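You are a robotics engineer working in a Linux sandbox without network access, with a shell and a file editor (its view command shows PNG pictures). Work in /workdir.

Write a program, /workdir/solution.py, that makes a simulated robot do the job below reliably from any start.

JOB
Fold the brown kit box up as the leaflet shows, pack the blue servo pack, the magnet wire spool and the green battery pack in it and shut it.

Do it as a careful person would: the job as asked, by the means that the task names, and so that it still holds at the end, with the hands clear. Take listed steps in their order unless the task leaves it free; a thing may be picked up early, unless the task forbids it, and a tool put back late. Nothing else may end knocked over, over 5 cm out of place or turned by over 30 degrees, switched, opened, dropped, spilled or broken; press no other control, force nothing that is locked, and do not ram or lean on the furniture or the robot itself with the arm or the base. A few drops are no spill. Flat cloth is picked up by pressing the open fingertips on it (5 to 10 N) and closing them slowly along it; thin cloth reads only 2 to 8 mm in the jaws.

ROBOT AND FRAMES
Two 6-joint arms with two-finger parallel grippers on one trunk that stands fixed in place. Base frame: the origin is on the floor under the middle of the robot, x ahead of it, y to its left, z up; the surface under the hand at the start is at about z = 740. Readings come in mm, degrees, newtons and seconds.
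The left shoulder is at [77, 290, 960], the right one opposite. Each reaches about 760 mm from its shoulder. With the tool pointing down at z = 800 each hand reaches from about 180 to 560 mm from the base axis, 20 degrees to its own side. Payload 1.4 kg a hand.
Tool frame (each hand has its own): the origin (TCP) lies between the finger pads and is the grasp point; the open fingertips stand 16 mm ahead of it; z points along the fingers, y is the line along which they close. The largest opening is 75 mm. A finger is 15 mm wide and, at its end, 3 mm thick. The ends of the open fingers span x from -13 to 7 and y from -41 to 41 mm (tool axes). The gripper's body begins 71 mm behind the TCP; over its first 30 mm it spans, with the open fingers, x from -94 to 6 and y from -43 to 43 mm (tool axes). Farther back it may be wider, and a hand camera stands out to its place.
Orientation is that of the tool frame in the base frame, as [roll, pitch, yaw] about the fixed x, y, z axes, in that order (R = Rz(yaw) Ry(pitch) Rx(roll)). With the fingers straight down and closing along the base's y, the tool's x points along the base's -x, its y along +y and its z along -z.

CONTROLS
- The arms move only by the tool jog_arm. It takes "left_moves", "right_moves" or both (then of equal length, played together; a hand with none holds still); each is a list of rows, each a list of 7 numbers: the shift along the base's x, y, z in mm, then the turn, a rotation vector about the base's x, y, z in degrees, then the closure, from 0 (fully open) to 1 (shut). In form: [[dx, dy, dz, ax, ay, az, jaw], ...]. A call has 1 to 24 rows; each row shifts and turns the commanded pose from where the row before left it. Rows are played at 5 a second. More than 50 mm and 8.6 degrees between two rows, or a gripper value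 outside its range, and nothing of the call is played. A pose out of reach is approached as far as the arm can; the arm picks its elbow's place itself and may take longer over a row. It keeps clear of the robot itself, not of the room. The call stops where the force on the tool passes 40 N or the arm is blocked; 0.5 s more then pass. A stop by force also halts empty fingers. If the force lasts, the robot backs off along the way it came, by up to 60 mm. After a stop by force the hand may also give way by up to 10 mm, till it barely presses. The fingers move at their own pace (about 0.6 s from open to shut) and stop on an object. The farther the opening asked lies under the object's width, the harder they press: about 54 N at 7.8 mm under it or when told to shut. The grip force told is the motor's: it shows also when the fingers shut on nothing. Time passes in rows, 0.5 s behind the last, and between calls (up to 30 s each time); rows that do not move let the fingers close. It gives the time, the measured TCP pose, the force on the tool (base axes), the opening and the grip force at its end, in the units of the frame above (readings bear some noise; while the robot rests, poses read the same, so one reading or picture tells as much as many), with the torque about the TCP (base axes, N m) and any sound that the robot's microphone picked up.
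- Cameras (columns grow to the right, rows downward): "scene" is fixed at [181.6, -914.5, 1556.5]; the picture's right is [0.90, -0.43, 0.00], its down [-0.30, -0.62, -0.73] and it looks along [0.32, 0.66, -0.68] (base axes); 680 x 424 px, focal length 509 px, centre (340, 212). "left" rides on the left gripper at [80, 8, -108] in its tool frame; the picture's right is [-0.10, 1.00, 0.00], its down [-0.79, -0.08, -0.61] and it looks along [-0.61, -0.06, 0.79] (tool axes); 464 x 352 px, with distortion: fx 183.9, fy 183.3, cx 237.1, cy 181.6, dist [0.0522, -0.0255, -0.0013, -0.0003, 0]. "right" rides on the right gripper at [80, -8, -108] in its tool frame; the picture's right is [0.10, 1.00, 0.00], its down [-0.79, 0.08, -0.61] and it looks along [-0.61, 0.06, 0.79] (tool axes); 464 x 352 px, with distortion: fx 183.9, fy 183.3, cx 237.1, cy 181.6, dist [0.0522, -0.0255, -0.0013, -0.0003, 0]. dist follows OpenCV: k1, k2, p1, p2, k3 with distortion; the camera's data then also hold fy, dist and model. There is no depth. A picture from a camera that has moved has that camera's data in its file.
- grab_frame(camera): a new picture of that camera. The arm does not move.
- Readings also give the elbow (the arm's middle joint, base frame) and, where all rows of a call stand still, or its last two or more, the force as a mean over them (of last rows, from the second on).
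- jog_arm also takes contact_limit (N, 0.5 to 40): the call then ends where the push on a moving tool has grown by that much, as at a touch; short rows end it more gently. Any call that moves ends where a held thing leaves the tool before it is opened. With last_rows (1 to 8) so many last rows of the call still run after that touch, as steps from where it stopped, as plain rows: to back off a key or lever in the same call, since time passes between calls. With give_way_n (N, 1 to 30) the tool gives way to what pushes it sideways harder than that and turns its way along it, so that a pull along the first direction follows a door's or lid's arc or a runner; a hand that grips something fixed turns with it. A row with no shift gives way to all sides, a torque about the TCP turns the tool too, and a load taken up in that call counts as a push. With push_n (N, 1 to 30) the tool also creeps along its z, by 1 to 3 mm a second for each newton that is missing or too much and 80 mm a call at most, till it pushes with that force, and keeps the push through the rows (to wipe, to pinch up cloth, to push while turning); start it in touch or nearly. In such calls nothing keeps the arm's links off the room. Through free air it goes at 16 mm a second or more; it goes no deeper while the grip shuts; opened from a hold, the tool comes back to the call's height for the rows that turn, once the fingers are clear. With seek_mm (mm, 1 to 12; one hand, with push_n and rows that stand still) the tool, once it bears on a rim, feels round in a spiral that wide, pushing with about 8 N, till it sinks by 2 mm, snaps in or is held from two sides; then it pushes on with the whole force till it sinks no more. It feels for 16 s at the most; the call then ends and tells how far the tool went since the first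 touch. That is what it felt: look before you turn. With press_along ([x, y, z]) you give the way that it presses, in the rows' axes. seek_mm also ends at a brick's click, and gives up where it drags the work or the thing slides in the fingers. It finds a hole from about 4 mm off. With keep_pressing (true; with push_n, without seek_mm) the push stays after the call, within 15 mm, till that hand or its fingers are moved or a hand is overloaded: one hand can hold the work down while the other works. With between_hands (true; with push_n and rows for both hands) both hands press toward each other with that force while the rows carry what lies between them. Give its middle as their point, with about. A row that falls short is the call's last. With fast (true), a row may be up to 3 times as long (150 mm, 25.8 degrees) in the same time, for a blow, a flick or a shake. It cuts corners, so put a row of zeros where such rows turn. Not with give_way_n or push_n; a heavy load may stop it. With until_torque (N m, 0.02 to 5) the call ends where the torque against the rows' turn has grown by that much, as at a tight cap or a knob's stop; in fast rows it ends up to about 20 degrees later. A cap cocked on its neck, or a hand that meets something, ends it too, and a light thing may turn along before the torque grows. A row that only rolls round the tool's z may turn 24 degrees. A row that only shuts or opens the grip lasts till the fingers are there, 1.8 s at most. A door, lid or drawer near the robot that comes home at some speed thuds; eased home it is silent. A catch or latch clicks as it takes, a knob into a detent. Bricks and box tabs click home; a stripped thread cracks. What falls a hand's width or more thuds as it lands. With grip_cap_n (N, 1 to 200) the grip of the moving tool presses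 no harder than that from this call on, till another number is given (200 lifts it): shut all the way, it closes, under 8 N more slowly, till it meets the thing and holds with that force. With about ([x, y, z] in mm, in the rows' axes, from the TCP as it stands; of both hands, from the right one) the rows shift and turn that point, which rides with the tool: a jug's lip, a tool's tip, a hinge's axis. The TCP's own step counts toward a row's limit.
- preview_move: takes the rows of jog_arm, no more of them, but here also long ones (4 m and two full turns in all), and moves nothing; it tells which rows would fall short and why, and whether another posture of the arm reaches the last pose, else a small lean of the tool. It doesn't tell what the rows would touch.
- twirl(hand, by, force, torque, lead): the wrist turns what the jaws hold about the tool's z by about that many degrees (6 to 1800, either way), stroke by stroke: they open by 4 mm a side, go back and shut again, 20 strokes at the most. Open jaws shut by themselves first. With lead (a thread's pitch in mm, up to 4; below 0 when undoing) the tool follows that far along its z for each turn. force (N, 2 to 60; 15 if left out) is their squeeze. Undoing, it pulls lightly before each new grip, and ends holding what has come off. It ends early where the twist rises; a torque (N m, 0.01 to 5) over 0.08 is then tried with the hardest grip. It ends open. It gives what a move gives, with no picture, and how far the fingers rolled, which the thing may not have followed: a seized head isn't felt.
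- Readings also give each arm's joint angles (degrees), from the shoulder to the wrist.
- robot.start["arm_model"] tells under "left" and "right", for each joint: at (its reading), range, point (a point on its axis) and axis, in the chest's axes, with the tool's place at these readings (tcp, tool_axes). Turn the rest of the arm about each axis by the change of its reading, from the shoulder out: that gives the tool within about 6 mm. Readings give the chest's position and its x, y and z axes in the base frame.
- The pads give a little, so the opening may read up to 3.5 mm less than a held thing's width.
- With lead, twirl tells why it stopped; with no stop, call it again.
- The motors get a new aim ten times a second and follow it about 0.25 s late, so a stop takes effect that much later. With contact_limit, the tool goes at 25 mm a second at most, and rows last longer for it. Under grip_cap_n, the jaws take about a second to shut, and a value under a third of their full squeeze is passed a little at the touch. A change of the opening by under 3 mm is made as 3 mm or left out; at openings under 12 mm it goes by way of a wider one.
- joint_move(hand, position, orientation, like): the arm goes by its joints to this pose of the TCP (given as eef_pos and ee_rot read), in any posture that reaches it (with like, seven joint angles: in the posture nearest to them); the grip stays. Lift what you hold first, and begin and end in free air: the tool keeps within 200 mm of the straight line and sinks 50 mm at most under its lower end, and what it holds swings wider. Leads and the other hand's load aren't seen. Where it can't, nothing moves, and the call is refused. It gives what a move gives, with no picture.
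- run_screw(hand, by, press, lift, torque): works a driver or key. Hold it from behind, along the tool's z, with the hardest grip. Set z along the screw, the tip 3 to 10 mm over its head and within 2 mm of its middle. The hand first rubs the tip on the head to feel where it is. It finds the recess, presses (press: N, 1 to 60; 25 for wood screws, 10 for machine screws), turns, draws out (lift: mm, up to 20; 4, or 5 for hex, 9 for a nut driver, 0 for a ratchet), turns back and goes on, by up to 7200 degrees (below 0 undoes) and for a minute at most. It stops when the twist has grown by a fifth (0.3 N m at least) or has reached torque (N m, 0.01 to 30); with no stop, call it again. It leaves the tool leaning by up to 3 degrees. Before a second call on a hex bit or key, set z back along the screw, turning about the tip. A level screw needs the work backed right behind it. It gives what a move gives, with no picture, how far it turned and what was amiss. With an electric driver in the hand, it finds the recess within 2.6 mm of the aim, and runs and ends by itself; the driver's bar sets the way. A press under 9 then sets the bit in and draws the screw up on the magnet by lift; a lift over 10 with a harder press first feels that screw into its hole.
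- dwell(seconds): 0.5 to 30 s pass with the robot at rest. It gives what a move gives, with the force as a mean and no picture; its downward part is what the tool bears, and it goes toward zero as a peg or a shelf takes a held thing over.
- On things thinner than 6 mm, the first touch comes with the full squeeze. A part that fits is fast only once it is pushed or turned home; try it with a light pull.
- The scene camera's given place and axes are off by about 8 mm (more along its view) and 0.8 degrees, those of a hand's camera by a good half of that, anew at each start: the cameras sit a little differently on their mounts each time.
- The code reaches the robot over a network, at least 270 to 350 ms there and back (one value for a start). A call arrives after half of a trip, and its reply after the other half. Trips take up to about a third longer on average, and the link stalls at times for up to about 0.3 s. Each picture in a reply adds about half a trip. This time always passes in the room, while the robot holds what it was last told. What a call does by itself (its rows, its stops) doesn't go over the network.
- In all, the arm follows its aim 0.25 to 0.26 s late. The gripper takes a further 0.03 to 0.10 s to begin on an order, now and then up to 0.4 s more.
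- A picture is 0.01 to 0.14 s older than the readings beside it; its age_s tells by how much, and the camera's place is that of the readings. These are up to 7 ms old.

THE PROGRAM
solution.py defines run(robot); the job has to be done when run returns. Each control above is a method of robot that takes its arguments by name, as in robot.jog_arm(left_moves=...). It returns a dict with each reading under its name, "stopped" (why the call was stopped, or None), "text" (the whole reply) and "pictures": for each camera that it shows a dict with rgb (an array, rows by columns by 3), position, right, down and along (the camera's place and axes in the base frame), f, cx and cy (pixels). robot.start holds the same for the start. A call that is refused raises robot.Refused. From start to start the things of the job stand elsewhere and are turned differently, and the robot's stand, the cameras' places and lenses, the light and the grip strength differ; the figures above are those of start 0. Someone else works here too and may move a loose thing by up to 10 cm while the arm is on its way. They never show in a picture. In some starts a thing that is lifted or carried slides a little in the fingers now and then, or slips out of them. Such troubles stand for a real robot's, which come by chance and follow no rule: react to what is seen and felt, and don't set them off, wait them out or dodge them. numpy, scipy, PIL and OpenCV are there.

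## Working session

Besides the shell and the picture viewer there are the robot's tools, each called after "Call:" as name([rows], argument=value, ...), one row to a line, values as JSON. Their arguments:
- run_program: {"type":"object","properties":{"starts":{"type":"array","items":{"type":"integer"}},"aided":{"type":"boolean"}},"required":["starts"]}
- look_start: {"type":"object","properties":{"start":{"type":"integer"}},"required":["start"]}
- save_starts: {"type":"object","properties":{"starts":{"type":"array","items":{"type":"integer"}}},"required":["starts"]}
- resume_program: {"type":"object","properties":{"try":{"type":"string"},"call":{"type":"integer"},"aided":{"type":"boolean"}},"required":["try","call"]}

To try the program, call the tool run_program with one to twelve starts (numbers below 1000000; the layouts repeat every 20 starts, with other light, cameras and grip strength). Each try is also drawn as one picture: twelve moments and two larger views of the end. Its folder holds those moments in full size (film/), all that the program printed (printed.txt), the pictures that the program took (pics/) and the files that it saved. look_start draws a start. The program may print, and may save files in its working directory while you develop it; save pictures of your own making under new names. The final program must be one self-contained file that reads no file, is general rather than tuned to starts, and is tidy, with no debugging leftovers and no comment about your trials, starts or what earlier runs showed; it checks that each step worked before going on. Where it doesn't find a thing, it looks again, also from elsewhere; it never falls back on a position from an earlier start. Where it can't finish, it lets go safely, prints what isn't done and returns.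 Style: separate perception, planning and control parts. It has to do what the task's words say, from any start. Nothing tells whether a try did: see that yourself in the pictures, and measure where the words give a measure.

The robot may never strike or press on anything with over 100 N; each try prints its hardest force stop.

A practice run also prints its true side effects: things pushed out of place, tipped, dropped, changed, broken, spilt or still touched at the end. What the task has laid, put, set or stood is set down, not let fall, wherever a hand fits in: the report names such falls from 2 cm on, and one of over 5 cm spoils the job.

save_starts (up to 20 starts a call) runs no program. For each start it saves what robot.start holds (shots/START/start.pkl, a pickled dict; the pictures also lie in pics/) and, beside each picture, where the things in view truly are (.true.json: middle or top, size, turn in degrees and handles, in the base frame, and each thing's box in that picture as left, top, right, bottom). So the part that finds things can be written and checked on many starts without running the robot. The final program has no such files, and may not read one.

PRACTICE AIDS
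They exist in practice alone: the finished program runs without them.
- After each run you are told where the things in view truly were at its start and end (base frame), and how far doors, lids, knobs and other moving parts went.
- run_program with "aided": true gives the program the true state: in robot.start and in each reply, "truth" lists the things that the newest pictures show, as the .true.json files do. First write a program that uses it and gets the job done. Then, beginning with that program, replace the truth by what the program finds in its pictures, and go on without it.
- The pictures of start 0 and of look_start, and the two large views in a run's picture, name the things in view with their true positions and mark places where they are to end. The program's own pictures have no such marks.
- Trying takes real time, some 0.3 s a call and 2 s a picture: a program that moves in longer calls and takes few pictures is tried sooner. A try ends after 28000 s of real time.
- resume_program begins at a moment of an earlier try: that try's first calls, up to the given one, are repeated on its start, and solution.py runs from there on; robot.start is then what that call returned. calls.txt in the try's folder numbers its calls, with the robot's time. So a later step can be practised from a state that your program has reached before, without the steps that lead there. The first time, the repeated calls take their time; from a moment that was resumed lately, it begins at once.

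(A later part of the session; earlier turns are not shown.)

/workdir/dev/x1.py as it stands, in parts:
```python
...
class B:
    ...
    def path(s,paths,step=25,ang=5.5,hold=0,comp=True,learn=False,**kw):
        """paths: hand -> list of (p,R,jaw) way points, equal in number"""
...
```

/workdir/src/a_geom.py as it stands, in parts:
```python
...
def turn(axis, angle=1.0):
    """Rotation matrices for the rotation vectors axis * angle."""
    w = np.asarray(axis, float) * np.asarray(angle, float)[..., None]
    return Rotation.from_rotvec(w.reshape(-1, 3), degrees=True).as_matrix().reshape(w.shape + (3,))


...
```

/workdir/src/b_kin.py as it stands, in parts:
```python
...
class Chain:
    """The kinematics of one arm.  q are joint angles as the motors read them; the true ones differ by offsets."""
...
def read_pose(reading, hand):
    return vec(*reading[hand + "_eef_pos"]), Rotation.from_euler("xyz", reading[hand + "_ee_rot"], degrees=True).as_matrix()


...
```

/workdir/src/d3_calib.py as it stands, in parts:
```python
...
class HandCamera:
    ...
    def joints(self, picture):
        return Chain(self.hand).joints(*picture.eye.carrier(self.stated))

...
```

View /workdir/view/a.png

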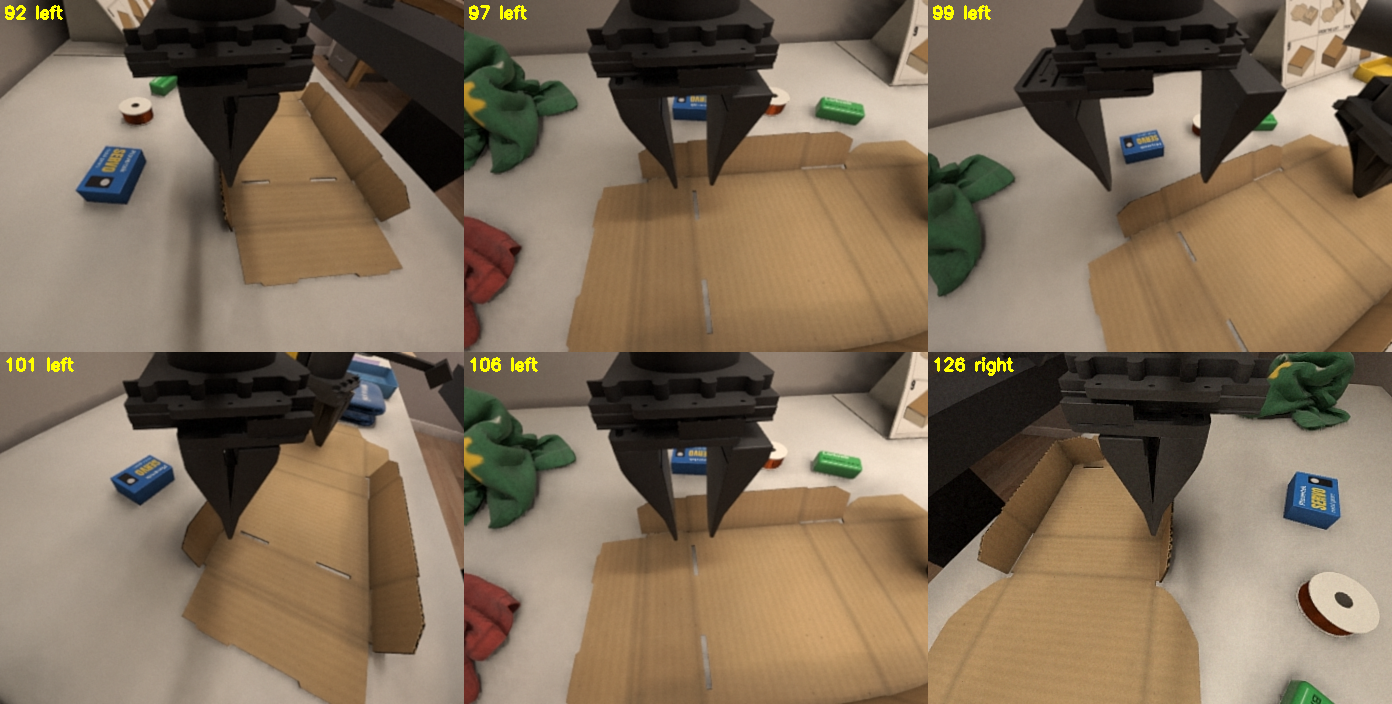

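```bash
cd /workdir; python dev/rp.py 61 12 53 64 ns,nfe; echo; python dev/rp.py 61 18 72 76 ns; echo; python dev/rp.py 61 17 141 146 wt,iw,fs;python dev/rp.py 61 17 169 173 wt,iw,fs;  python dev/rp.py 61 17 184 187 wt,iw,fs; python dev/rp.py 61 17 237 240 wt,iw,fs; echo; python dev/rp.py 61 15 156 160 wt,iw; python dev/rp.py 61 15 218 222 wt,iw; python dev/rp.py 61 15 237 252 fw,wt,iw
```

```text
53 jog_ l n2 tip[-111  40  70] z[ 0 -1 -10] y[-10  0 -0] w75 F[ 1 -2 -0] (367,110,-4) ns=0 nfe=0  
54 grab left (367,110,-4) ns=0 nfe=0  
55 jog_ l n14 tip[-125  43  4] z[ 0 -1 -10] y[-10  0 -0] w66 F[-1 1 6] (365,110,-4) nfe=0 ns=0  stopped in row 14 (left hand): the force on the tool passed its limit 
56 jog_ l n11 tip[-125  48  90] z[ 0 -1 -10] y[-10  0 -0] w75 F[-1 -0 -2] (366,109,-4) nfe=0 ns=0  
57 jog_ l n18 tip[-120  3 105] z[ 0  0 -10] y[-3 9 0] w75 F[-3 2 -0] (366,109,-4) ns=0 nfe=0  
58 grab left (366,109,-4) ns=0 nfe=0  
59 jog_ l n18 tip[-111  44  76] z[ -0 -1 -10] y[-10  0 -0] w75 F[ 3 -1 0] (366,109,-4) nfe=0 ns=0  
60 grab left (366,109,-4) nfe=0 ns=0  
61 jog_ l n14 tip[-124  39  3] z[ -0 -1 -10] y[-10  0  0] w54 F[-7 -0 27] (366,109,-4) ns=0 nfe=0  
62 jog_ l n14 tip[-106  38  21] z[-7 -1 -7] y[-7 -0 7] w42 F[-4 -2 16] (366,109,-4) ns=0 nfe=0  
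63 jog_ l n13 tip[-115  40  75] z[ -0 -1 -10] y[-10  0 -0] w68 F[ 1 1 -2] (366,110,-4) nfe=0 ns=0  
64 grab left (366,110,-4) nfe=0 ns=0  

72 jog_ r n12 tip[-113 -17  63] z[ -0  0 -10] y[-10  0  0] w75 F[-0 -1 2] (370,-98,-10) ns=17  
73 grab right (370,-98,-10) ns=17  
74 jog_ r n14 tip[-110 -15  5] z[ -0 -0 -10] y[-10  0  0] w64 F[-5 1 23] (370,-98,-10) ns=17  
75 jog_ r n14 tip[-111 -14  16] z[ -3 -0 -10] y[-10  0  3] w55 F[2 2 3] (371,-98,-10) ns=39  stopped in row 7 (right hand): the force on the tool passed its limit 
76 jog_ r n11 tip[-100 -12 104] z[ -2 -0 -10] y[-10  0  2] w71 F[-0 1 -2] (374,-101,-10) ns=17  

141 jog_ l n10 tip[ 5 153 72] z[ -1  0 -10] y[-0 10 0] w75 F[-5 0 0] (397,108,0) iw=0 wt=0 fs=78  
142 grab left (397,108,0) iw=0 wt=0 fs=78  
143 jog_ l n14 tip[ 10 149  1] z[ -1 -0 -10] y[-0 10 -0] w69 F[-2 6 20] (397,110,0) iw=-0 wt=0 fs=78  
144 jog_ l n14 tip[ 4 137 32] z[-1 7 -7] y[-1 7 7] w46 F[-6 8 25] (398,110,-1) wt=1 iw=1 fs=79  
145 jog_ l n13 tip[ 4 154 73] z[ -1 -0 -10] y[-0 10 0] w72 F[ 0 -1 -2] (396,109,-1) iw=1 wt=1 fs=77  
146 grab left (396,109,-1) iw=1 wt=1 fs=77  
169 jog_ l n10 tip[ -9 151 67] z[ -0  0 -10] y[-0 10 0] w75 F[-3 -0 1] (401,114,-8) iw=-1 wt=1 fs=78  
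170 grab left (401,114,-8) iw=-1 wt=1 fs=78  
171 jog_ l n14 tip[ -8 150  0] z[ -0 -0 -10] y[-0 10 -0] w60 F[ 2 4 22] (401,118,-8) iw=-0 wt=1 fs=78  
172 jog_ l n14 tip[ -4 138 18] z[-0 7 -7] y[-2 7 7] w46 F[-5 5 21] (404,115,-10) wt=2 iw=-1 fs=66  
173 jog_ l n13 tip[ -7 158 73] z[ 0  0 -10] y[-0 10 0] w72 F[ 1 -1 -2] (400,116,-9) iw=-1 wt=2 fs=65  
184 grab left (400,116,-9) iw=-1 wt=2 fs=65  
185 jog_ l n14 tip[ -9 150  0] z[ -0 -0 -10] y[-0 10 -0] w60 F[-1 4 20] (401,119,-9) iw=-1 wt=2 fs=65  
186 jog_ l n14 tip[ -8 148 25] z[-0 7 -7] y[-0 7 7] w46 F[-0 1 1] (400,117,-9) wt=3 iw=13 fs=56  stopped in row 14 (left hand): the held thing left the tool; the comma
187 jog_ l n2 tip[ -8 144 20] z[-0 7 -7] y[-0 7 7] w45 F[ 5 2 18] (401,117,-9) wt=2 iw=13 fs=55  
237 grab left (405,75,-3) iw=29 wt=4 fs=62  
238 jog_ l n14 tip[ -6 140  1] z[ -0 -0 -10] y[-0 10 -0] w60 F[ 0 4 21] (405,75,-3) iw=36 wt=6 fs=62  
239 jog_ l n14 tip[ 0 121 16] z[ 0 7 -7] y[-1 7 7] w39 F[-3 4 20] (405,75,-4) iw=92 wt=14 fs=60  
240 jog_ l n13 tip[ 0 147 76] z[ 0 -0 -10] y[-0 10 -0] w69 F[-0 -1 -2] (403,75,-3) iw=45 wt=4 fs=62  

156 jog_ l n8 tip[ -3 153 66] z[ -0  0 -10] y[-0 10 0] w74 F[-1 2 1] (340,65,12) iw=1 wt=-0  
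157 grab left (340,65,12) iw=1 wt=-0  
158 jog_ l n14 tip[ -5 152  0] z[ -0 -0 -10] y[-0 10 -0] w61 F[-1 4 23] (340,68,12) iw=1 wt=0  
159 jog_ l n14 tip[ -5 141 20] z[-0 7 -7] y[-0 7 7] w47 F[-1 2 18] (340,67,12) wt=11 iw=-1  
160 jog_ l n13 tip[ 3 158 74] z[ 0 -0 -10] y[-0 10 -0] w72 F[-0 -1 -3] (340,66,12) iw=-1 wt=11  
218 grab left (340,63,13) iw=1 wt=60  
219 jog_ l n16 tip[ 3 123  8] z[ -0  2 -10] y[-0 10 2] w60 F[-1 4 18] (340,63,13) iw=2 wt=69  
220 jog_ l n4 tip[ 3 115  9] z[ -0  3 -10] y[-0 10 3] w46 F[-1 2 17] (340,64,13) iw=5 wt=88  
221 jog_ l n20 tip[ 3 98 8] z[-0 6 -8] y[-0 8 6] w14 F[-1 3 18] (340,64,13) iw=6 wt=147  
222 jog_ l n13 tip[ 2 122 71] z[ -0 -0 -10] y[-0 10 -0] w49 F[ 0 -1 -2] (339,65,13) iw=2 wt=80  
237 jog_ l n8 tip[ -2 134 90] z[-0 -6 -8] y[-0 8 -6] w75 F[-4 -1 0] (370,57,-1) iw=1 wt=80 fw=0  
238 grab left (370,57,-1) iw=1 wt=80 fw=0  
239 jog_ l n10 tip[ 5 99 25] z[ 0 -6 -8] y[ 0 8 -6] w75 F[1 5 3] (370,57,-1) iw=1 fw=-0 wt=80  
240 jog_ l n8 tip[ 6 93 25] z[ 0 -6 -8] y[-0 8 -6] w75 F[ 4 11 -5] (370,57,-1) iw=1 fw=2 wt=80  
241 jog_ l n3 tip[ 6 92 28] z[ 0 -5 -8] y[-0 8 -5] w75 F[ 3 13 -6] (370,56,-1) iw=1 fw=2 wt=80  
242 jog_ l n3 tip[ 7 90 29] z[ 0 -5 -9] y[-0 9 -5] w75 F[ 3 16 -5] (370,56,-1) iw=1 fw=2 wt=80  
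243 jog_ l n4 tip[ 5 99 25] z[ 1 -5 -9] y[-0 9 -5] w55 F[ 1 12 -2] (371,52,-2) iw=1 wt=81 fw=2  
244 jog_ l n3 tip[ 5 100 18] z[ 1 -4 -9] y[-0 9 -4] w52 F[-1 13 -4] (371,51,-2) iw=1 fw=2 wt=81  
245 jog_ l n3 tip[ 5 101 16] z[ 1 -2 -10] y[-0 10 -2] w46 F[-3 14 -3] (371,51,-2) iw=1 fw=2 wt=88  
246 jog_ l n3 tip[ 5 102 13] z[ 1 -1 -10] y[-0 10 -1] w42 F[-4 16 -2] (371,51,-2) fw=2 iw=1 wt=91  
247 jog_ l n3 tip[ 5 100  9] z[ 0  1 -10] y[-0 10 1] w36 F[-3 15 -3] (370,50,-2) iw=1 fw=2 wt=130  
248 jog_ l n3 tip[ 1 66 15] z[ 0 -0 -10] y[-0 10 -0] w30 F[-1 4 3] (370,50,-2) iw=12 fw=0 wt=157  
249 jog_ l n3 tip[ 1 68 14] z[ 0 -0 -10] y[-0 10 -0] w27 F[ 2 -1 3] (370,50,-2) iw=12 fw=0 wt=157  
250 jog_ l n3 tip[ 1 70 14] z[ 0 -0 -10] y[-0 10 -0] w24 F[-1 0 4] (370,50,-2) iw=12 fw=0 wt=157  
251 jog_ l n2 tip[ 1 71 14] z[ 0 -1 -10] y[-0 10 -1] w21 F[ 4 -2 3] (370,50,-2) iw=14 fw=-0 wt=157  
252 jog_ l n2 tip[ 1 74 14] z[ 0 -1 -10] y[-0 10 -1] w14 F[ 4 -2 2] (370,50,-2) iw=14 fw=-0 wt=157  
```

View /workdir/runs/061_start12/film.png

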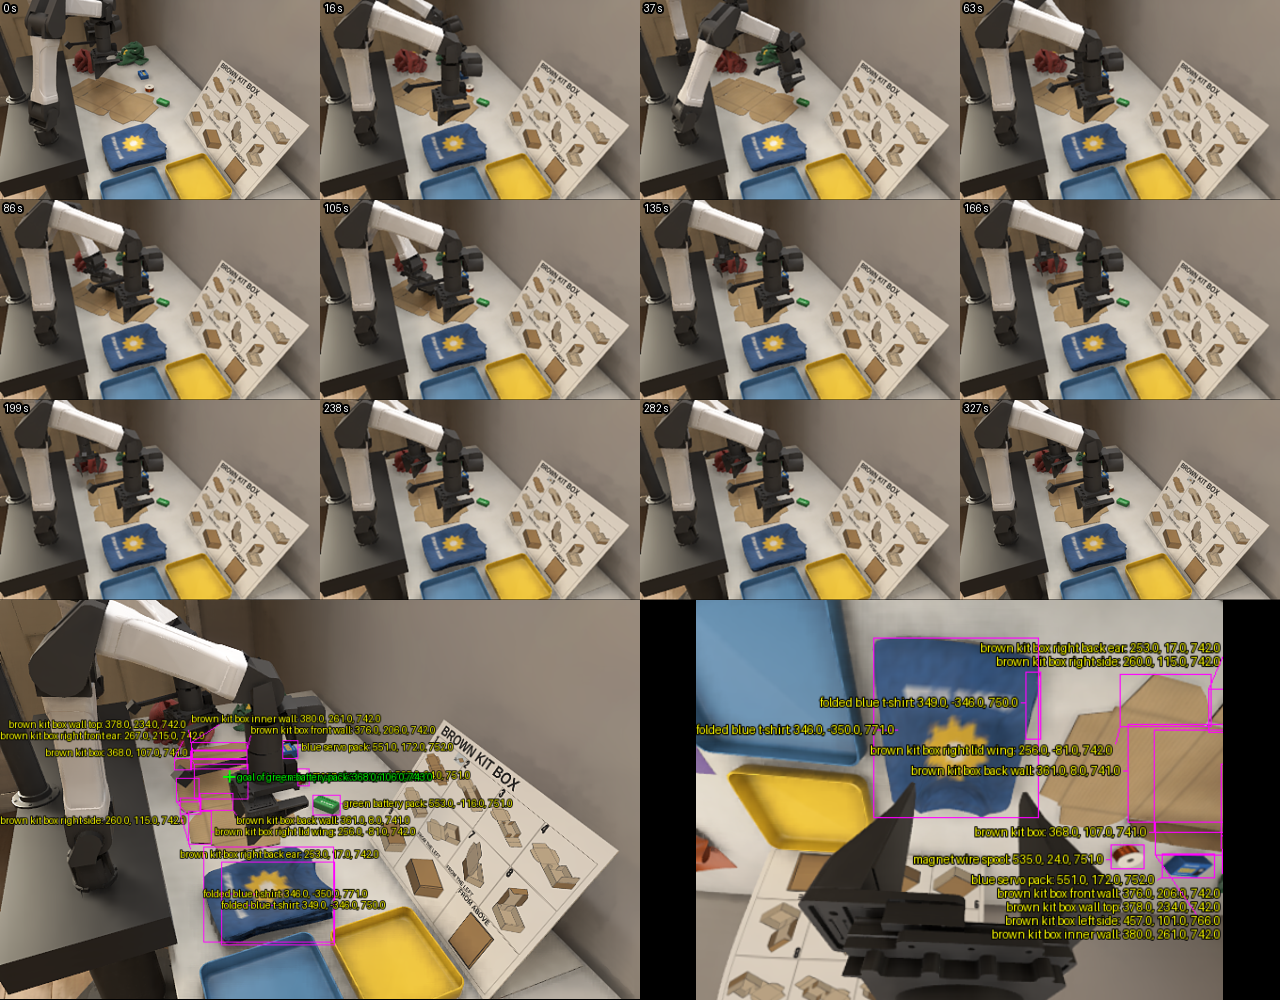

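```bash
cd /workdir; cat > /tmp/q.py <<'E'
import sys; sys.path.insert(0,'/workdir/dev')
from data import *
log=pickle.load(open('/workdir/runs/061_start12/log.pkl','rb'))
print({k:v for k,v in log[61][2].items() if k not in('truth','text') and 'right' not in k and 'chest' not in k})
h='left'; C=Chain(h); cmd=None
for i,(k,kw,r) in enumerate(log[:72]):
    if k=='joint_move' and kw['hand']==h: cmd=(vec(*kw['position']),Rotation.from_euler('xyz',kw['orientation'],degrees=True).as_matrix())
    if k=='jog_arm' and kw.get(h+'_moves'):
        for j,row in enumerate(kw[h+'_moves']):
            cmd=(cmd[0]+row[:3],turn(row[3:6])@cmd[1])
            if i in(61,) and j in(0,3,4,6,7,10,13): print('    row',j,C.joints(*cmd),cmd[0])
        if r['stopped']: cmd=read_pose(r,h)
        if i>=48: q=C.joints(*read_pose(r,h)); print(i,'q',q,'cmd-q',C.joints(*cmd)-q,'pos',cmd[0]-read_pose(r,h)[0],r[h+'_contact_force'])
E
python /tmp/q.py
```

```text
{'stopped': None, 'time_s': 158.5, 'left_eef_pos': [252.6, 163.3, 757.7], 'left_ee_rot': [-179.5, -7.6, -95.8], 'left_contact_force': [-7.0, 0.4, 26.7], 'left_ft_torque': [0.13, -0.7, 0.15], 'left_gripper_width': 53.8, 'left_finger_force': 0.0, 'left_joint angles': [19.8, 15.5, 0.0, 150.7, 11.3, 82.7, 104.2], 'left_elbow': [145.0, 269.1, 1213.9], "left joints allow a turn about the tool's z of": [40.0, -10.0], 'stops so far': '1, the hardest at 40 N', 'pictures': {}}
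48 q [-32.8  38.6  99.3  41.1   1.4  23.4] cmd-q [ 0.   0.4  0.1 -0.3 -2.2  0.3] pos [ 3.2  6.2 -2.2] [-0.3, -1.0, 2.8]
49 q [-32.5  51.4  75.   53.5   0.7  64.3] cmd-q [ 0.  -0.8  1.5 -1.5 -1.6  0.5] pos [2.9 4.1 0.8] [-4.2, 2.7, 1.0]
50 q [-32.5  47.8  71.4  60.3   0.4  64.2] cmd-q [ 0.  -2.8  1.5 -1.3 -1.3  0.5] pos [ 5.4  1.6 15.4] [0.9, 0.7, -2.0]
52 q [ -21.9   -1.3  145.2   30.9    2.8 -104.4] cmd-q [ 1.9 -0.  -2.   2.3  1.2 -0.6] pos [7.8 2.2 7.8] [1.5, -2.2, -0.1]
53 q [ -21.8   -1.4  145.3   30.5    2.9 -106.1] cmd-q [ 1.9  0.1 -2.   2.7  1.1  1.1] pos [5.  2.9 7.2] [1.2, -1.7, -0.2]
55 q [ -21.9   12.7  153.    10.3    3.6 -106.5] cmd-q [0. 0. 0. 0. 0. 0.] pos [0. 0. 0.] [-0.9, 0.8, 6.0]
56 q [ -20.3   -8.3  146.    37.3    3.8 -105.6] cmd-q [-0.3  0.  -1.2  0.5 -0.1  0.3] pos [ 4.2 -2.4  4.4] [-0.6, -0.4, -2.5]
57 q [-35.8   9.5 122.3  46.6  -1.4 -51. ] cmd-q [-0.1  2.2 -2.4  0.8  0.3  1.2] pos [ 5.  -4.9 -0.9] [-2.7, 2.2, -0.4]
59 q [ -18.9   -0.6  143.1   34.3    5.5 -103.6] cmd-q [-0.  -0.6  0.5 -1.4  1.1 -0.8] pos [ 2.8 -4.1  1.9] [2.6, -1.3, 0.3]
    row 0 [ -20.8   -3.1  147.    29.8    5.4 -106.1] [260.5 161.7 828.3]
    row 3 [ -20.8   12.7  152.    11.2    5.4 -106.1] [253.7 164.3 763. ]
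    row 4 [ -20.8   14.4  152.4    9.2    5.4 -106.1] [253.5 164.4 756.9]
    row 6 [ -20.8   16.2  152.6    7.1    5.4 -106.1] [253.3 164.5 750.8]
    row 7 [ -20.7   17.2  153.1    7.4    3.5 -106.4] [247.7 173.1 744.2]
    row 10 [ -19.9   19.3  152.2    8.9   -0.5 -106.3] [246.7 189.1 734.9]
    row 13 [ -19.6   19.8  151.3    9.1   -0.5 -105.1] [250.7 188.4 734.9]
61 q [ -19.8   15.5  150.7   11.4    7.2 -104.2] cmd-q [ 0.2  4.3  0.6 -2.3 -7.7 -0.9] pos [ -1.9  25.1 -22.8] [-7.0, 0.4, 26.7]
62 q [-13.9  53.   98.9  72.5  13.9 -97. ] cmd-q [  0.6   3.5  -1.2 -14.2  -5.   -3.3] pos [ 40.7   7.1 -55. ] [-4.3, -1.6, 16.5]
63 q [ -19.7   -1.   144.2   33.3    6.  -104.8] cmd-q [-0.6 -0.4 -0.5 -0.3 -0.  -0.8] pos [ 4.7 -4.3  3.8] [0.7, 0.6, -2.2]
65 q [-36.6  10.5 121.9  45.7  -1.  -51.1] cmd-q [-0.3  1.9 -2.2  0.8  0.4  0.9] pos [ 3.5 -5.6 -0.2] [-2.5, 2.6, -0.3]
67 q [ -19.5    0.1  143.5   33.7    5.7 -104.3] cmd-q [-0.  -0.4  0.4 -1.4  1.1 -0.9] pos [ 3.5 -4.3  2. ] [3.3, -1.6, -0.6]
69 q [ -19.6   15.2  150.5   13.     4.8 -104.9] cmd-q [-0.1  4.8  0.3 -4.  -5.2 -0.2] pos [  1.4  15.  -21.2] [-9.2, 3.9, 31.8]
70 q [-13.5  53.3  98.2  73.8  12.  -96.8] cmd-q [  0.1   3.5  -1.  -15.7  -3.1  -3.5] pos [ 43.7  -0.9 -57.2] [-3.2, 0.1, 19.4]
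71 q [ -19.5   -0.9  144.4   33.5    6.2 -104.8] cmd-q [-0.8 -0.2 -0.8 -0.6 -0.1 -1. ] pos [ 6.5 -5.4  4. ] [-0.2, 1.3, -1.3]
```

```bash
cd /workdir && ls && wc -l src/* dev/*.py && cat solution.py && cat dev/hook.py
```

```text
dev
o
old
pics
runs
shots
solution.py
src
start0
t.py
view
   123 src/a_geom.py
   103 src/b_kin.py
   151 src/c_box.py
   107 src/d1_sight.py
   184 src/d2_fit.py
    67 src/d3_calib.py
    93 src/d4_table.py
   143 src/d5_watch.py
   206 src/e1_room.py
   340 src/e2_steps.py
   207 src/f1_ctrl.py
   177 src/f2_hands.py
   398 src/g_job.py
    25 dev/blk.py
    17 dev/blk2.py
    17 dev/cfit.py
    39 dev/cfit2.py
    47 dev/cfit3.py
    48 dev/cfit4.py
     4 dev/chk.py
    22 dev/cm.py
    14 dev/cmd.py
    41 dev/csamp.py
    33 dev/csamp2.py
    12 dev/cval.py
    30 dev/data.py
    43 dev/dry.py
    11 dev/fr.py
   101 dev/hook.py
    25 dev/kfit.py
    30 dev/kin0.py
    28 dev/kin1.py
    21 dev/kp.py
    29 dev/kp2.py
    12 dev/lay.py
    18 dev/lg.py
    19 dev/lv.py
    64 dev/p1.py
    73 dev/p2.py
    24 dev/rp.py
     9 dev/rw.py
    18 dev/sheet.py
    21 dev/sol_fold.py
    12 dev/tips.py
    13 dev/tr.py
    59 dev/v0.py
    28 dev/v1.py
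    14 dev/v2.py
    23 dev/v3.py
    27 dev/v4.py
    32 dev/v5.py
    18 dev/v6.py
    20 dev/w0.py
     6 dev/w1.py
    12 dev/w2.py
    10 dev/w3.py
    17 dev/w4.py
    26 dev/w5.py
    40 dev/x0.py
   118 dev/x1.py
   120 dev/x2.py
    36 dev/x3.py
    15 dev/y0.py
    11 dev/y1.py
    22 dev/y2.py
    13 dev/y3.py
    19 dev/y4.py
    14 dev/y5.py
    17 dev/y6.py
    25 dev/y7.py
  3961 total
exec(open('/workdir/dev/hook.py').read())
def main(job):
    steps_from(job)
run=wrapped(main)
"""development wrapper: builds the program from src/, logs, and compares with the truth"""
import sys,glob,pickle,time,traceback
exec(''.join(open(f).read() for f in sorted(glob.glob('/workdir/src/*.py'))))
np.set_printoptions(precision=1,suppress=True,linewidth=220)
def tname(n):
    n=n.replace('brown kit box','').strip()
    return {'':'floor','lid flap':'flap'}.get(n,n.replace('left','far').replace('right','near').replace('lid wing','wing'))
SHORT=dict(zip(PANEL_NAMES,'floor fw wt iw bw lid flap fs ffe fbe fwg ns nfe nbe nwg'.split()))
class Spy:
    def __init__(s,robot):
        s.robot=robot; s.start=robot.start; s.Refused=robot.Refused; s.T={}; s.log=[]; s.n=0; s.time=0; s.take('start',{},robot.start)
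    def take(s,k,kw,r):
        s.seen={tname(t['name']):t for t in r.get('truth',[])}; s.T.update(s.seen); s.log.append((k,kw,r)); s.time=r.get('time_s',s.time)
        ex=[(a,v) for a,v in r.items() if not any(a.endswith(x) for x in ['_pos','_rot','_force','_torque','_width',' angles','_elbow','position','axes',' force']) and a not in ('text','truth','pictures','time_s','arm_model') and v is not None and 'joints allow' not in a and 'so far' not in a and 'left the tool' not in str(v)]
        if ex and k in('jog_arm','joint_move','dwell') and not r.get('stopped'): P('NOTE',str(ex)[:130])
        return r
    def __getattr__(s,k):
        def f(**kw):
            s.n+=1; return s.take(k,kw,getattr(s.robot,k)(**kw))
        return f
    def frame(s):
        b=s.T.get('floor'); return b and Frame(vec(*b['centre'][:2],740),wrap(b['yaw']+180))
SPY=JOB=None; VERBOSE=set(); STACK=[]; BASEN=0
def P(*a): print('%d/%.0f'%(SPY.n+BASEN,SPY.time) if SPY else '',*a)
def F(f): return '(%.0f,%.0f,%.0f)'%(*f.origin[:2],f.yaw)
def truth(names=None): return ' '.join('%s=%.0f'%(SHORT[n],t['now']) for n,t in SPY.seen.items() if 'now' in t and abs(t['now'])>1.5 and (names is None or n in names))
def tpart(p,inbox):
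    t=SPY.T.get(p.name)
    if not t: return ''
    f=Frame(vec(*t['centre']),t.get('yaw',0)); return F(SPY.frame().relative(f) if inbox else f)+('' if t['centre'][2]<758 else 'z%.0f'%t['centre'][2])
def patch_(cls,name,after=None,before=None):
    f=getattr(cls,name) if cls else globals()[name]
    def g(*a,**k):
        ctx=before(*a,**k) if before else None; STACK.append(name); t=time.process_time()
        try: r=f(*a,**k)
        finally: STACK.pop()
        if after: after(r,ctx,time.process_time()-t,*a,**k)
        return r
    setattr(cls,name,g) if cls else globals().__setitem__(name,g)
def _see(r,d0,t,w,hand):
    s=LAST[0]; tf=SPY.frame(); tr=lambda n:SPY.seen.get(n,{}).get('now')
    folds=' '.join('%s %.0f%s(%.0f)'%(SHORT[n],w.angles[k],'' if tr(n) is None else '/%.0f'%tr(n),w.doubts[k]) for k,n in enumerate(PANEL_NAMES) if d0[k]>KNOWN or (tr(n) is not None and abs(tr(n)-w.angles[k])>7))
    P(' see',hand[0],'m%.2f/%.0f'%(s.match,s.support),'NONE' if r is None else F(w.frame)+' z%+.0f'%(r.origin[2]-740),'T'+F(tf) if tf else '',folds)
LAST=[None]
patch_(BoxFit,'solve',lambda r,*a,**k:LAST.__setitem__(0,r if LAST[0] is None or r.match>=LAST[0].match else LAST[0]))
patch_(Watch,'see_box',_see,lambda w,h:(LAST.__setitem__(0,None),w.doubts.copy())[1])
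patch_(Watch,'survey',lambda r,c,t,w,*a:P('survey',r,F(w.frame),'T'+F(SPY.frame()) if SPY.frame() else '',[(p.name[:4],F(f)) for p,f in w.places.items()],[c.offsets for c in w.chains.values()],'%.0fs'%t))
patch_(Watch,'see_parts',lambda r,c,t,w,h,ps:P(' parts',h[0],' '.join('%s %s T%s'%(p.name[:4],(F(w.packed[p])+'in' if p in w.packed else F(r[p])) if p in r else '-',tpart(p,p in w.packed)) for p in ps)))
patch_(None,'choose_station',lambda r,c,t,site,o,steps,later=():r and P('station',F(site.frame),'->',F(r),'%.0f>%.0f'%tuple(rate_stations(site,steps,vec(*[(*f.origin[:2],f.yaw) for f in (site.frame,r)]))),'%.0fs'%t))
CH=[None]
patch_(None,'choose',lambda r,*a,**k:CH.__setitem__(0,r)); patch_(None,'plan_carry',lambda r,*a,**k:CH.__setitem__(0,r[1]))
patch_(Job,'let_go',None,lambda j:P('LETGO'))
def _stroke(name):
    def before(h,arm,*a):
        st=CH[0]; P(name.upper(),getattr(getattr(a[0],'crease',a[0]),'panel',getattr(a[0],'name','')) if a else '',arm.hand[0],' '.join('%.0f'%v if np.ndim(v)==0 and not isinstance(v,tuple) else str([getattr(u,'panel',np.round(u) if isinstance(u,float) else u) for u in v]).replace('np.float64','') for v in st.values) if st else '','room %.0f'%st.room if st else '',*['%.0f'%x for x in a[2:] if isinstance(x,(float,bool,np.bool_,int))])
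    patch_(Hands,name,None,before)
for n in vars(Hands).copy():
    if n not in('withdraw','push_lid','let_go') and n[0]!='_': _stroke(n)
def _play(r,arms,t,rig,*a,**k):
    if VERBOSE&set(STACK) and 'travel' not in STACK:
        for x in arms: P('    %s g%s e%s F%s w%.0f/%.0f'%(x.hand[0],x.goal.round(0),(x.tip-x.goal).round(0),x.felt.round(0),x.width,x.gap),truth(WATCHED))
WATCHED=None
patch_(Rig,'play',_play,lambda rig,*a,**k:[x for x in rig.arms.values() if x.rows]); patch_(Rig,'travel')
def snapshot(tag):
    w,rig=JOB.watch,JOB.rig; rb=w.robot; w.robot=rig.robot=None
    import copy
    st=dict(n=SPY.n+BASEN,T=SPY.T,cams={h:(c.chain.offsets,c.mount.place,c.mount.axes,c.stated.place,c.stated.axes) for h,c in w.cameras.items()},pal={h:vars(p) for h,p in w.palettes.items()},
        frame=vars(w.frame),drift=w.drift,angles=w.angles.copy(),doubts=w.doubts.copy(),clutter=w.clutter[0].distance<0,places={p.name:vars(f) for p,f in w.places.items()},packed={p.name:vars(f) for p,f in w.packed.items()},
        arms={h:dict(lag_up=a.lag_up,lag_down=a.lag_down,command=a.command,gap=a.gap,rest=a in JOB.resting) for h,a in rig.arms.items()},reading={k:v for k,v in rig.reading.items() if k!='pictures'},
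        latest={h:{k:v for k,v in vars(p).items() if k!='eye'} for h,p in w.latest.items()})
    w.robot=rig.robot=rb; pickle.dump(st,open('snap_%s.pkl'%tag,'wb')); P('== snapshot',tag)
def restore(robot,path):
    global BASEN
    st=pickle.load(open(path,'rb')); BASEN=st['n']; SPY.T={**st['T'],**SPY.T}
    HandCamera.__init__=lambda s,hand,start:(setattr(s,'hand',hand),setattr(s,'chain',Chain(hand,st['cams'][hand][0])),setattr(s,'mount',Eye(*st['cams'][hand][1:3])),setattr(s,'stated',Eye(*st['cams'][hand][3:])))[0]
    robot.start={**st['reading'],**robot.start}; job=Job(robot); w=job.watch
    w.palettes={h:Palette(**p) for h,p in st['pal'].items()}; w.frame=Frame(**st['frame']); w.drift,w.angles,w.doubts=st['drift'],st['angles'],st['doubts']; w.clutter=[Slab(st['clutter'],CLUTTER_HEIGHT)]
    w.places={p:Frame(**st['places'][p.name]) for p in PARTS if p.name in st['places']}
    w.packed={p:Frame(**st['packed'][p.name]) for p in PARTS if p.name in st.get('packed',{})}
    for h,d in st['latest'].items(): w.latest[h]=p=Picture.__new__(Picture); vars(p).update(d)
    for h,d in st['arms'].items():
        a=job.rig[h]; a.take_up(d['command']); a.lag_up,a.lag_down,a.gap=d['lag_up'],d['lag_down'],d['gap']; a.frame=w.frame
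        if d['rest']: job.resting.add(a)
    return job
def steps_from(job,first=0,last=99):
    for k,st in list(enumerate(job.steps()))[first:last]:
        job.persist(*st[1:]); job.rest(*job.holding); snapshot(str(k))
    job.rest(*job.rig.arms.values()); SPY.grab_frame(camera='scene')
_Stopped=Stopped.__init__
def _st(s,*a): _Stopped(s,*a); P('STOP',str(a)[:110])
Stopped.__init__=_st
def wrapped(f,snap=None):
    def run(robot):
        global SPY,JOB
        sys.stdout=open('out.txt','w',buffering=1); SPY=Spy(robot)
        try: JOB=restore(SPY,snap(robot) if callable(snap) else snap) if snap else Job(SPY); f(JOB)
        except (Stopped,Failed) as e: P('ABORT',repr(e)[:300])
        except Exception: P('CRASH',traceback.format_exc()[-1500:])
        finally:
            P('end',truth(),'cpu %.0f'%time.process_time()); pickle.dump(SPY.log,open('log.pkl','wb'))
    return run
```

```bash
cd /workdir && cat src/a_geom.py src/c_box.py
```

```text
"""Fold the kit box, pack the three parts in it and shut it.

Units are mm, degrees and newtons.  The box frame has its origin on the table under the middle of the box's
floor; its x points to the far side wall and its y to the front (the wall that is rolled over).
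"""
import re
from dataclasses import dataclass, field
from functools import reduce

import cv2
import numpy as np
from scipy.optimize import least_squares
from scipy.spatial.transform import Rotation

# =====================================================================================================
# Geometry
# =====================================================================================================

TABLE_Z = 740.0
X, Y, Z = np.eye(3)
ZERO = np.zeros(3)
DOWN = np.diag([-1.0, 1.0, -1.0])


class Failed(Exception):
    """A step of the job could not be done."""


def vec(*values):
    return np.array(values, float)


def cos(angle):
    return np.cos(np.radians(angle))


def sin(angle):
    return np.sin(np.radians(angle))


def wrap(angle, period=360.0):
    return (angle + period / 2) % period - period / 2


def norm(v):
    return np.linalg.norm(v, axis=-1)


def heading(v):
    return np.degrees(np.arctan2(v[..., 1], v[..., 0]))


def turn(axis, angle=1.0):
    """Rotation matrices for the rotation vectors axis * angle."""
    w = np.asarray(axis, float) * np.asarray(angle, float)[..., None]
    return Rotation.from_rotvec(w.reshape(-1, 3), degrees=True).as_matrix().reshape(w.shape + (3,))


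def turn_of(matrix):
    return Rotation.from_matrix(matrix).as_rotvec(degrees=True)


def apply(matrix, v):
    return np.einsum("...ij,...j->...i", matrix, v)


def scaled(v, share):
    return np.asarray(share)[..., None] * v


def ramp(value, low, high):
    return np.clip((value - low) / (high - low), 0, 1)


def tool_axes(yaw, tilt=ZERO):
    """Fingers down and turned by yaw, then the hand's top leant along the level vector tilt by its length."""
    return turn(np.cross(Z, tilt)) @ turn(Z, yaw) @ DOWN


@dataclass
class Frame:
    """A level frame, or a stack of them, given in the base frame."""
    origin: np.ndarray
    yaw: float

    @property
    def axes(self):
        return turn(Z, self.yaw)

    def to_base(self, p):
        return self.origin + apply(self.axes, p)

    def from_base(self, p):
        return apply(turn(Z, -self.yaw), p - self.origin)

    def carrying(self, local):
        """A frame that is given in this one, in the base frame."""
        return Frame(self.to_base(local.origin), self.yaw + local.yaw)

    def relative(self, other):
        return Frame(self.from_base(other.origin), other.yaw - self.yaw)

    def toward(self, other, share):
        return Frame(self.origin + scaled(other.origin - self.origin, share), self.yaw + share * wrap(other.yaw - self.yaw))

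    def apart(self, other):
        """About how far the box's panels lie from where they would be in the other frame."""
        return norm((other.origin - self.origin)[..., :2]) + 2 * abs(wrap(other.yaw - self.yaw))


BASE = Frame(vec(0, 0, TABLE_Z), 0.0)


def search(merit, low, high, count, rounds=4):
    """The best values within bounds and their merit, by sampling ever more narrowly."""
    random = np.random.default_rng(0)
    values = random.uniform(low, high, (2 * count, len(low)))
    for _ in range(rounds):
        merits = merit(values)
        best = values[np.argsort(-merits)[:count // 8]]
        near = best[random.integers(len(best) // 2, size=count)] + random.normal(size=(count, len(low))) * 0.7 * best.std(0)
        values = np.vstack([best, np.clip(near, low, high)])
    return best[0], merits.max()


# =====================================================================================================
# The box: panels on creases.  A fold angle is 0 on the flat blank and 90 on the finished box.
# =====================================================================================================

CARD = 2.7
SLOT_Y, SLOT_ENDS = 68.0, (28.0, 64.0)


@dataclass(frozen=True)
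class Panel:
    """hinge is a point of the crease to the parent, out leads from it into the panel; all on the flat blank."""
    parent: str
    hinge: tuple
    out: tuple
    outline: tuple


def strip(parent, start, end, half_width, half_end=None):
    """A panel across the blank."""
    half_end = half_end or half_width
    return Panel(parent, (0, start), (0, np.sign(end - start)), ((half_width, start), (half_end, end), (-half_end, end), (-half_width, start)))


def side_panels(name, side):
    def panel(parent, hinge, out, *outline):
        return Panel(parent, (side * hinge[0], hinge[1]), (side * out[0], out[1]), tuple((side * x, y) for x, y in outline))

    wall = name + " side"
    return {wall: panel("floor", (84, 0), (1, 0), (84, -71.2), (133.4, -71.2), (133.4, 71.2), (84, 71.2)),
            name + " front ear": panel(wall, (0, 71.2), (0, 1), (87, 71.2), (131, 71.2), (131, 112), (120, 129.8), (87, 129.8)),
            name + " back ear": panel(wall, (0, -71.2), (0, -1), (87, -71.2), (131, -71.2), (131, -108), (120, -126.4), (87, -126.4)),
            name + " wing": panel("lid", (79.5, 0), (1, 0), (79.5, -128), (93, -135), (107, -151), (121, -176), (121, -240), (79.5, -256))}


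PANELS = {"floor": strip(None, -74.5, 74.5, 84), "front wall": strip("floor", 74.5, 123.7, 84),
          "wall top": strip("front wall", 123.7, 130.3, 81), "inner wall": strip("wall top", 130.3, 176, 80.5, 79.5),
          "back wall": strip("floor", -74.5, -123.7, 84), "lid": strip("back wall", -123.7, -262.7, 79.5),
          "flap": strip("lid", -262.7, -302.7, 75, 63), **side_panels("far", 1), **side_panels("near", -1)}
PANEL_NAMES = list(PANELS)
PARENTS = [PANEL_NAMES.index(panel.parent or "floor") for panel in PANELS.values()]
HINGES = vec(*[(*panel.hinge, 0) for panel in PANELS.values()])
HINGE_AXES = np.cross([(*panel.out, 0) for panel in PANELS.values()], Z)


def panel_numbers(*names):
    return [PANEL_NAMES.index(name) for name in names]


def carried_by(number):
    """A panel and all that hang on it."""
    return [number] + [k for child, parent in enumerate(PARENTS) if parent == number != child for k in carried_by(child)]


def panel_sides(panel):
    """Start, end and outward normal of each side of a panel."""
    corners = vec(*[(*corner, 0) for corner in panel.outline])
    for a, b in zip(corners, np.roll(corners, -1, 0)):
        normal = np.cross(b - a, Z) / norm(b - a)
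        yield a, b, normal * np.sign(normal @ (a - corners.mean(0)))


PANEL_BOUNDS = vec(*[([(*normal[:2], -normal @ a) for a, _, normal in panel_sides(panel)] * 2)[:6] for panel in PANELS.values()])


class Rims:
    """Points along the sides of all panels, and on the slots in the floor and their ends.  crease is the panel
    whose fold a point lies on, or 0."""

    def __init__(self, step=7.0):
        sides = [(number, a + (b - a) * share, normal) for number, panel in enumerate(PANELS.values())
                 for a, b, normal in panel_sides(panel) if norm(b - a) > 10
                 for share in np.linspace(0, 1, 2 * round(norm(b - a) / step) + 1)[1::2]]
        slots = [(0, vec(side * x, SLOT_Y, 1), Y) for side in (-1, 1) for x in np.linspace(*SLOT_ENDS, 7)[1:-1]]
        ends = [(0, vec(side * x, SLOT_Y, 1), side * way * X) for side in (-1, 1) for x, way in zip(SLOT_ENDS, (1, -1))]
        self.panel, self.place, self.normal = map(np.array, zip(*sides, *slots, *ends))
        self.along = np.cross(Z, self.normal)
        self.slot, self.slot_end = (np.repeat([0, 1, 2], [len(sides), len(slots), len(ends)]) == k for k in (1, 2))
        beyond = np.c_[(self.place + self.normal)[:, :2], np.ones(len(self.place))]
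        inside = (np.einsum("pkj,nj->npk", PANEL_BOUNDS, beyond) < 0).all(-1)
        self.crease = np.where(inside.any(1), np.maximum(inside.argmax(1), self.panel), 0)


RIMS = Rims()


class Shape:
    """The box with its panels at given fold angles, in the box frame."""

    def __init__(self, angles):
        self.angles = angles
        self.axes, self.origins = turn(HINGE_AXES, angles), np.tile(CARD / 2 * Z, (len(PANELS), 1))
        for k, parent in list(enumerate(PARENTS))[1:]:
            self.axes[k] = self.axes[parent] @ self.axes[k]
            self.origins[k] = self.origins[parent] + (self.axes[parent] - self.axes[k]) @ HINGES[k]

    def place(self, panels, flat):
        return self.origins[panels] + apply(self.axes[panels], flat)

    def rim_points(self):
        return self.place(RIMS.panel, RIMS.place)

    def first_hit(self, eye, points, skip):
        """How far behind each point its line of sight first meets a panel other than skip."""
        local_eye = apply(np.swapaxes(self.axes, 1, 2), eye - self.origins)
        rays = (points - eye) @ self.axes
        share = -local_eye[:, 2:] / (rays[..., 2] + 1e-9)
        hits = local_eye[:, None, :2] + share[..., None] * rays[..., :2]
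        inside = (hits @ np.swapaxes(PANEL_BOUNDS[..., :2], 1, 2) + PANEL_BOUNDS[:, None, :, 2] < 0).all(-1) & (share > 0)
        inside[skip, np.arange(len(points))] = False
        return (np.where(inside, share, 99).min(0) - 1) * norm(points - eye)


@dataclass(frozen=True, eq=False)
class Part:
    """A thing to be packed: its length, width and height, the way that its hue leads off the table's (with the
    span from none to all of it), and its place and heading in the box."""
    name: str
    size: tuple
    hue: tuple
    berth: Frame
    round: bool = False
    bevel: float = 0.0

    def outline(self):
        """Points round its foot, and their outward normals."""
        if self.round:
            normals = apply(turn(Z, np.arange(0, 360, 15.0)), X)
            return normals * self.size[0] / 2, normals
        sides = [(way * (normal + share * along), way * normal) for normal, along in ((X, Y), (Y, X)) for way in (-1, 1)
                 for share in np.linspace(-0.85, 0.85, 6)]
        places, normals = map(np.array, zip(*sides))
        return places * self.size / 2, normals

    def fits_at(self, place):
        """Whether it lies in the box at this place, clear of where the wings and the flap come down."""
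        return (np.abs(place.to_base(self.outline()[0])[:, :2] + (0, 6)) < (78, 68)).all()

    def like(self, place, other):
        """The same place of the part, by the heading that is nearest to another's."""
        return Frame(place.origin, other.yaw + wrap(place.yaw - other.yaw, 180) * (not self.round))

    def span(self, facing):
        """Its width between jaws that are turned to it by this angle."""
        return self.size[0] if facing % 180 else self.size[1]


PARTS = [Part("blue servo pack", (66, 44, 24), ((-1, -0.3), 0.15, 0.55), Frame(vec(-30, -30, CARD), 0)),
         Part("magnet wire spool", (48, 48, 23), ((1, 0), 0.6, 1.0), Frame(vec(-22, 28, CARD), 90), True),
         Part("green battery pack", (60, 32, 22), ((-0.2, 1), 0.1, 0.4), Frame(vec(40, 0, CARD), 90), bevel=1.5)]
```

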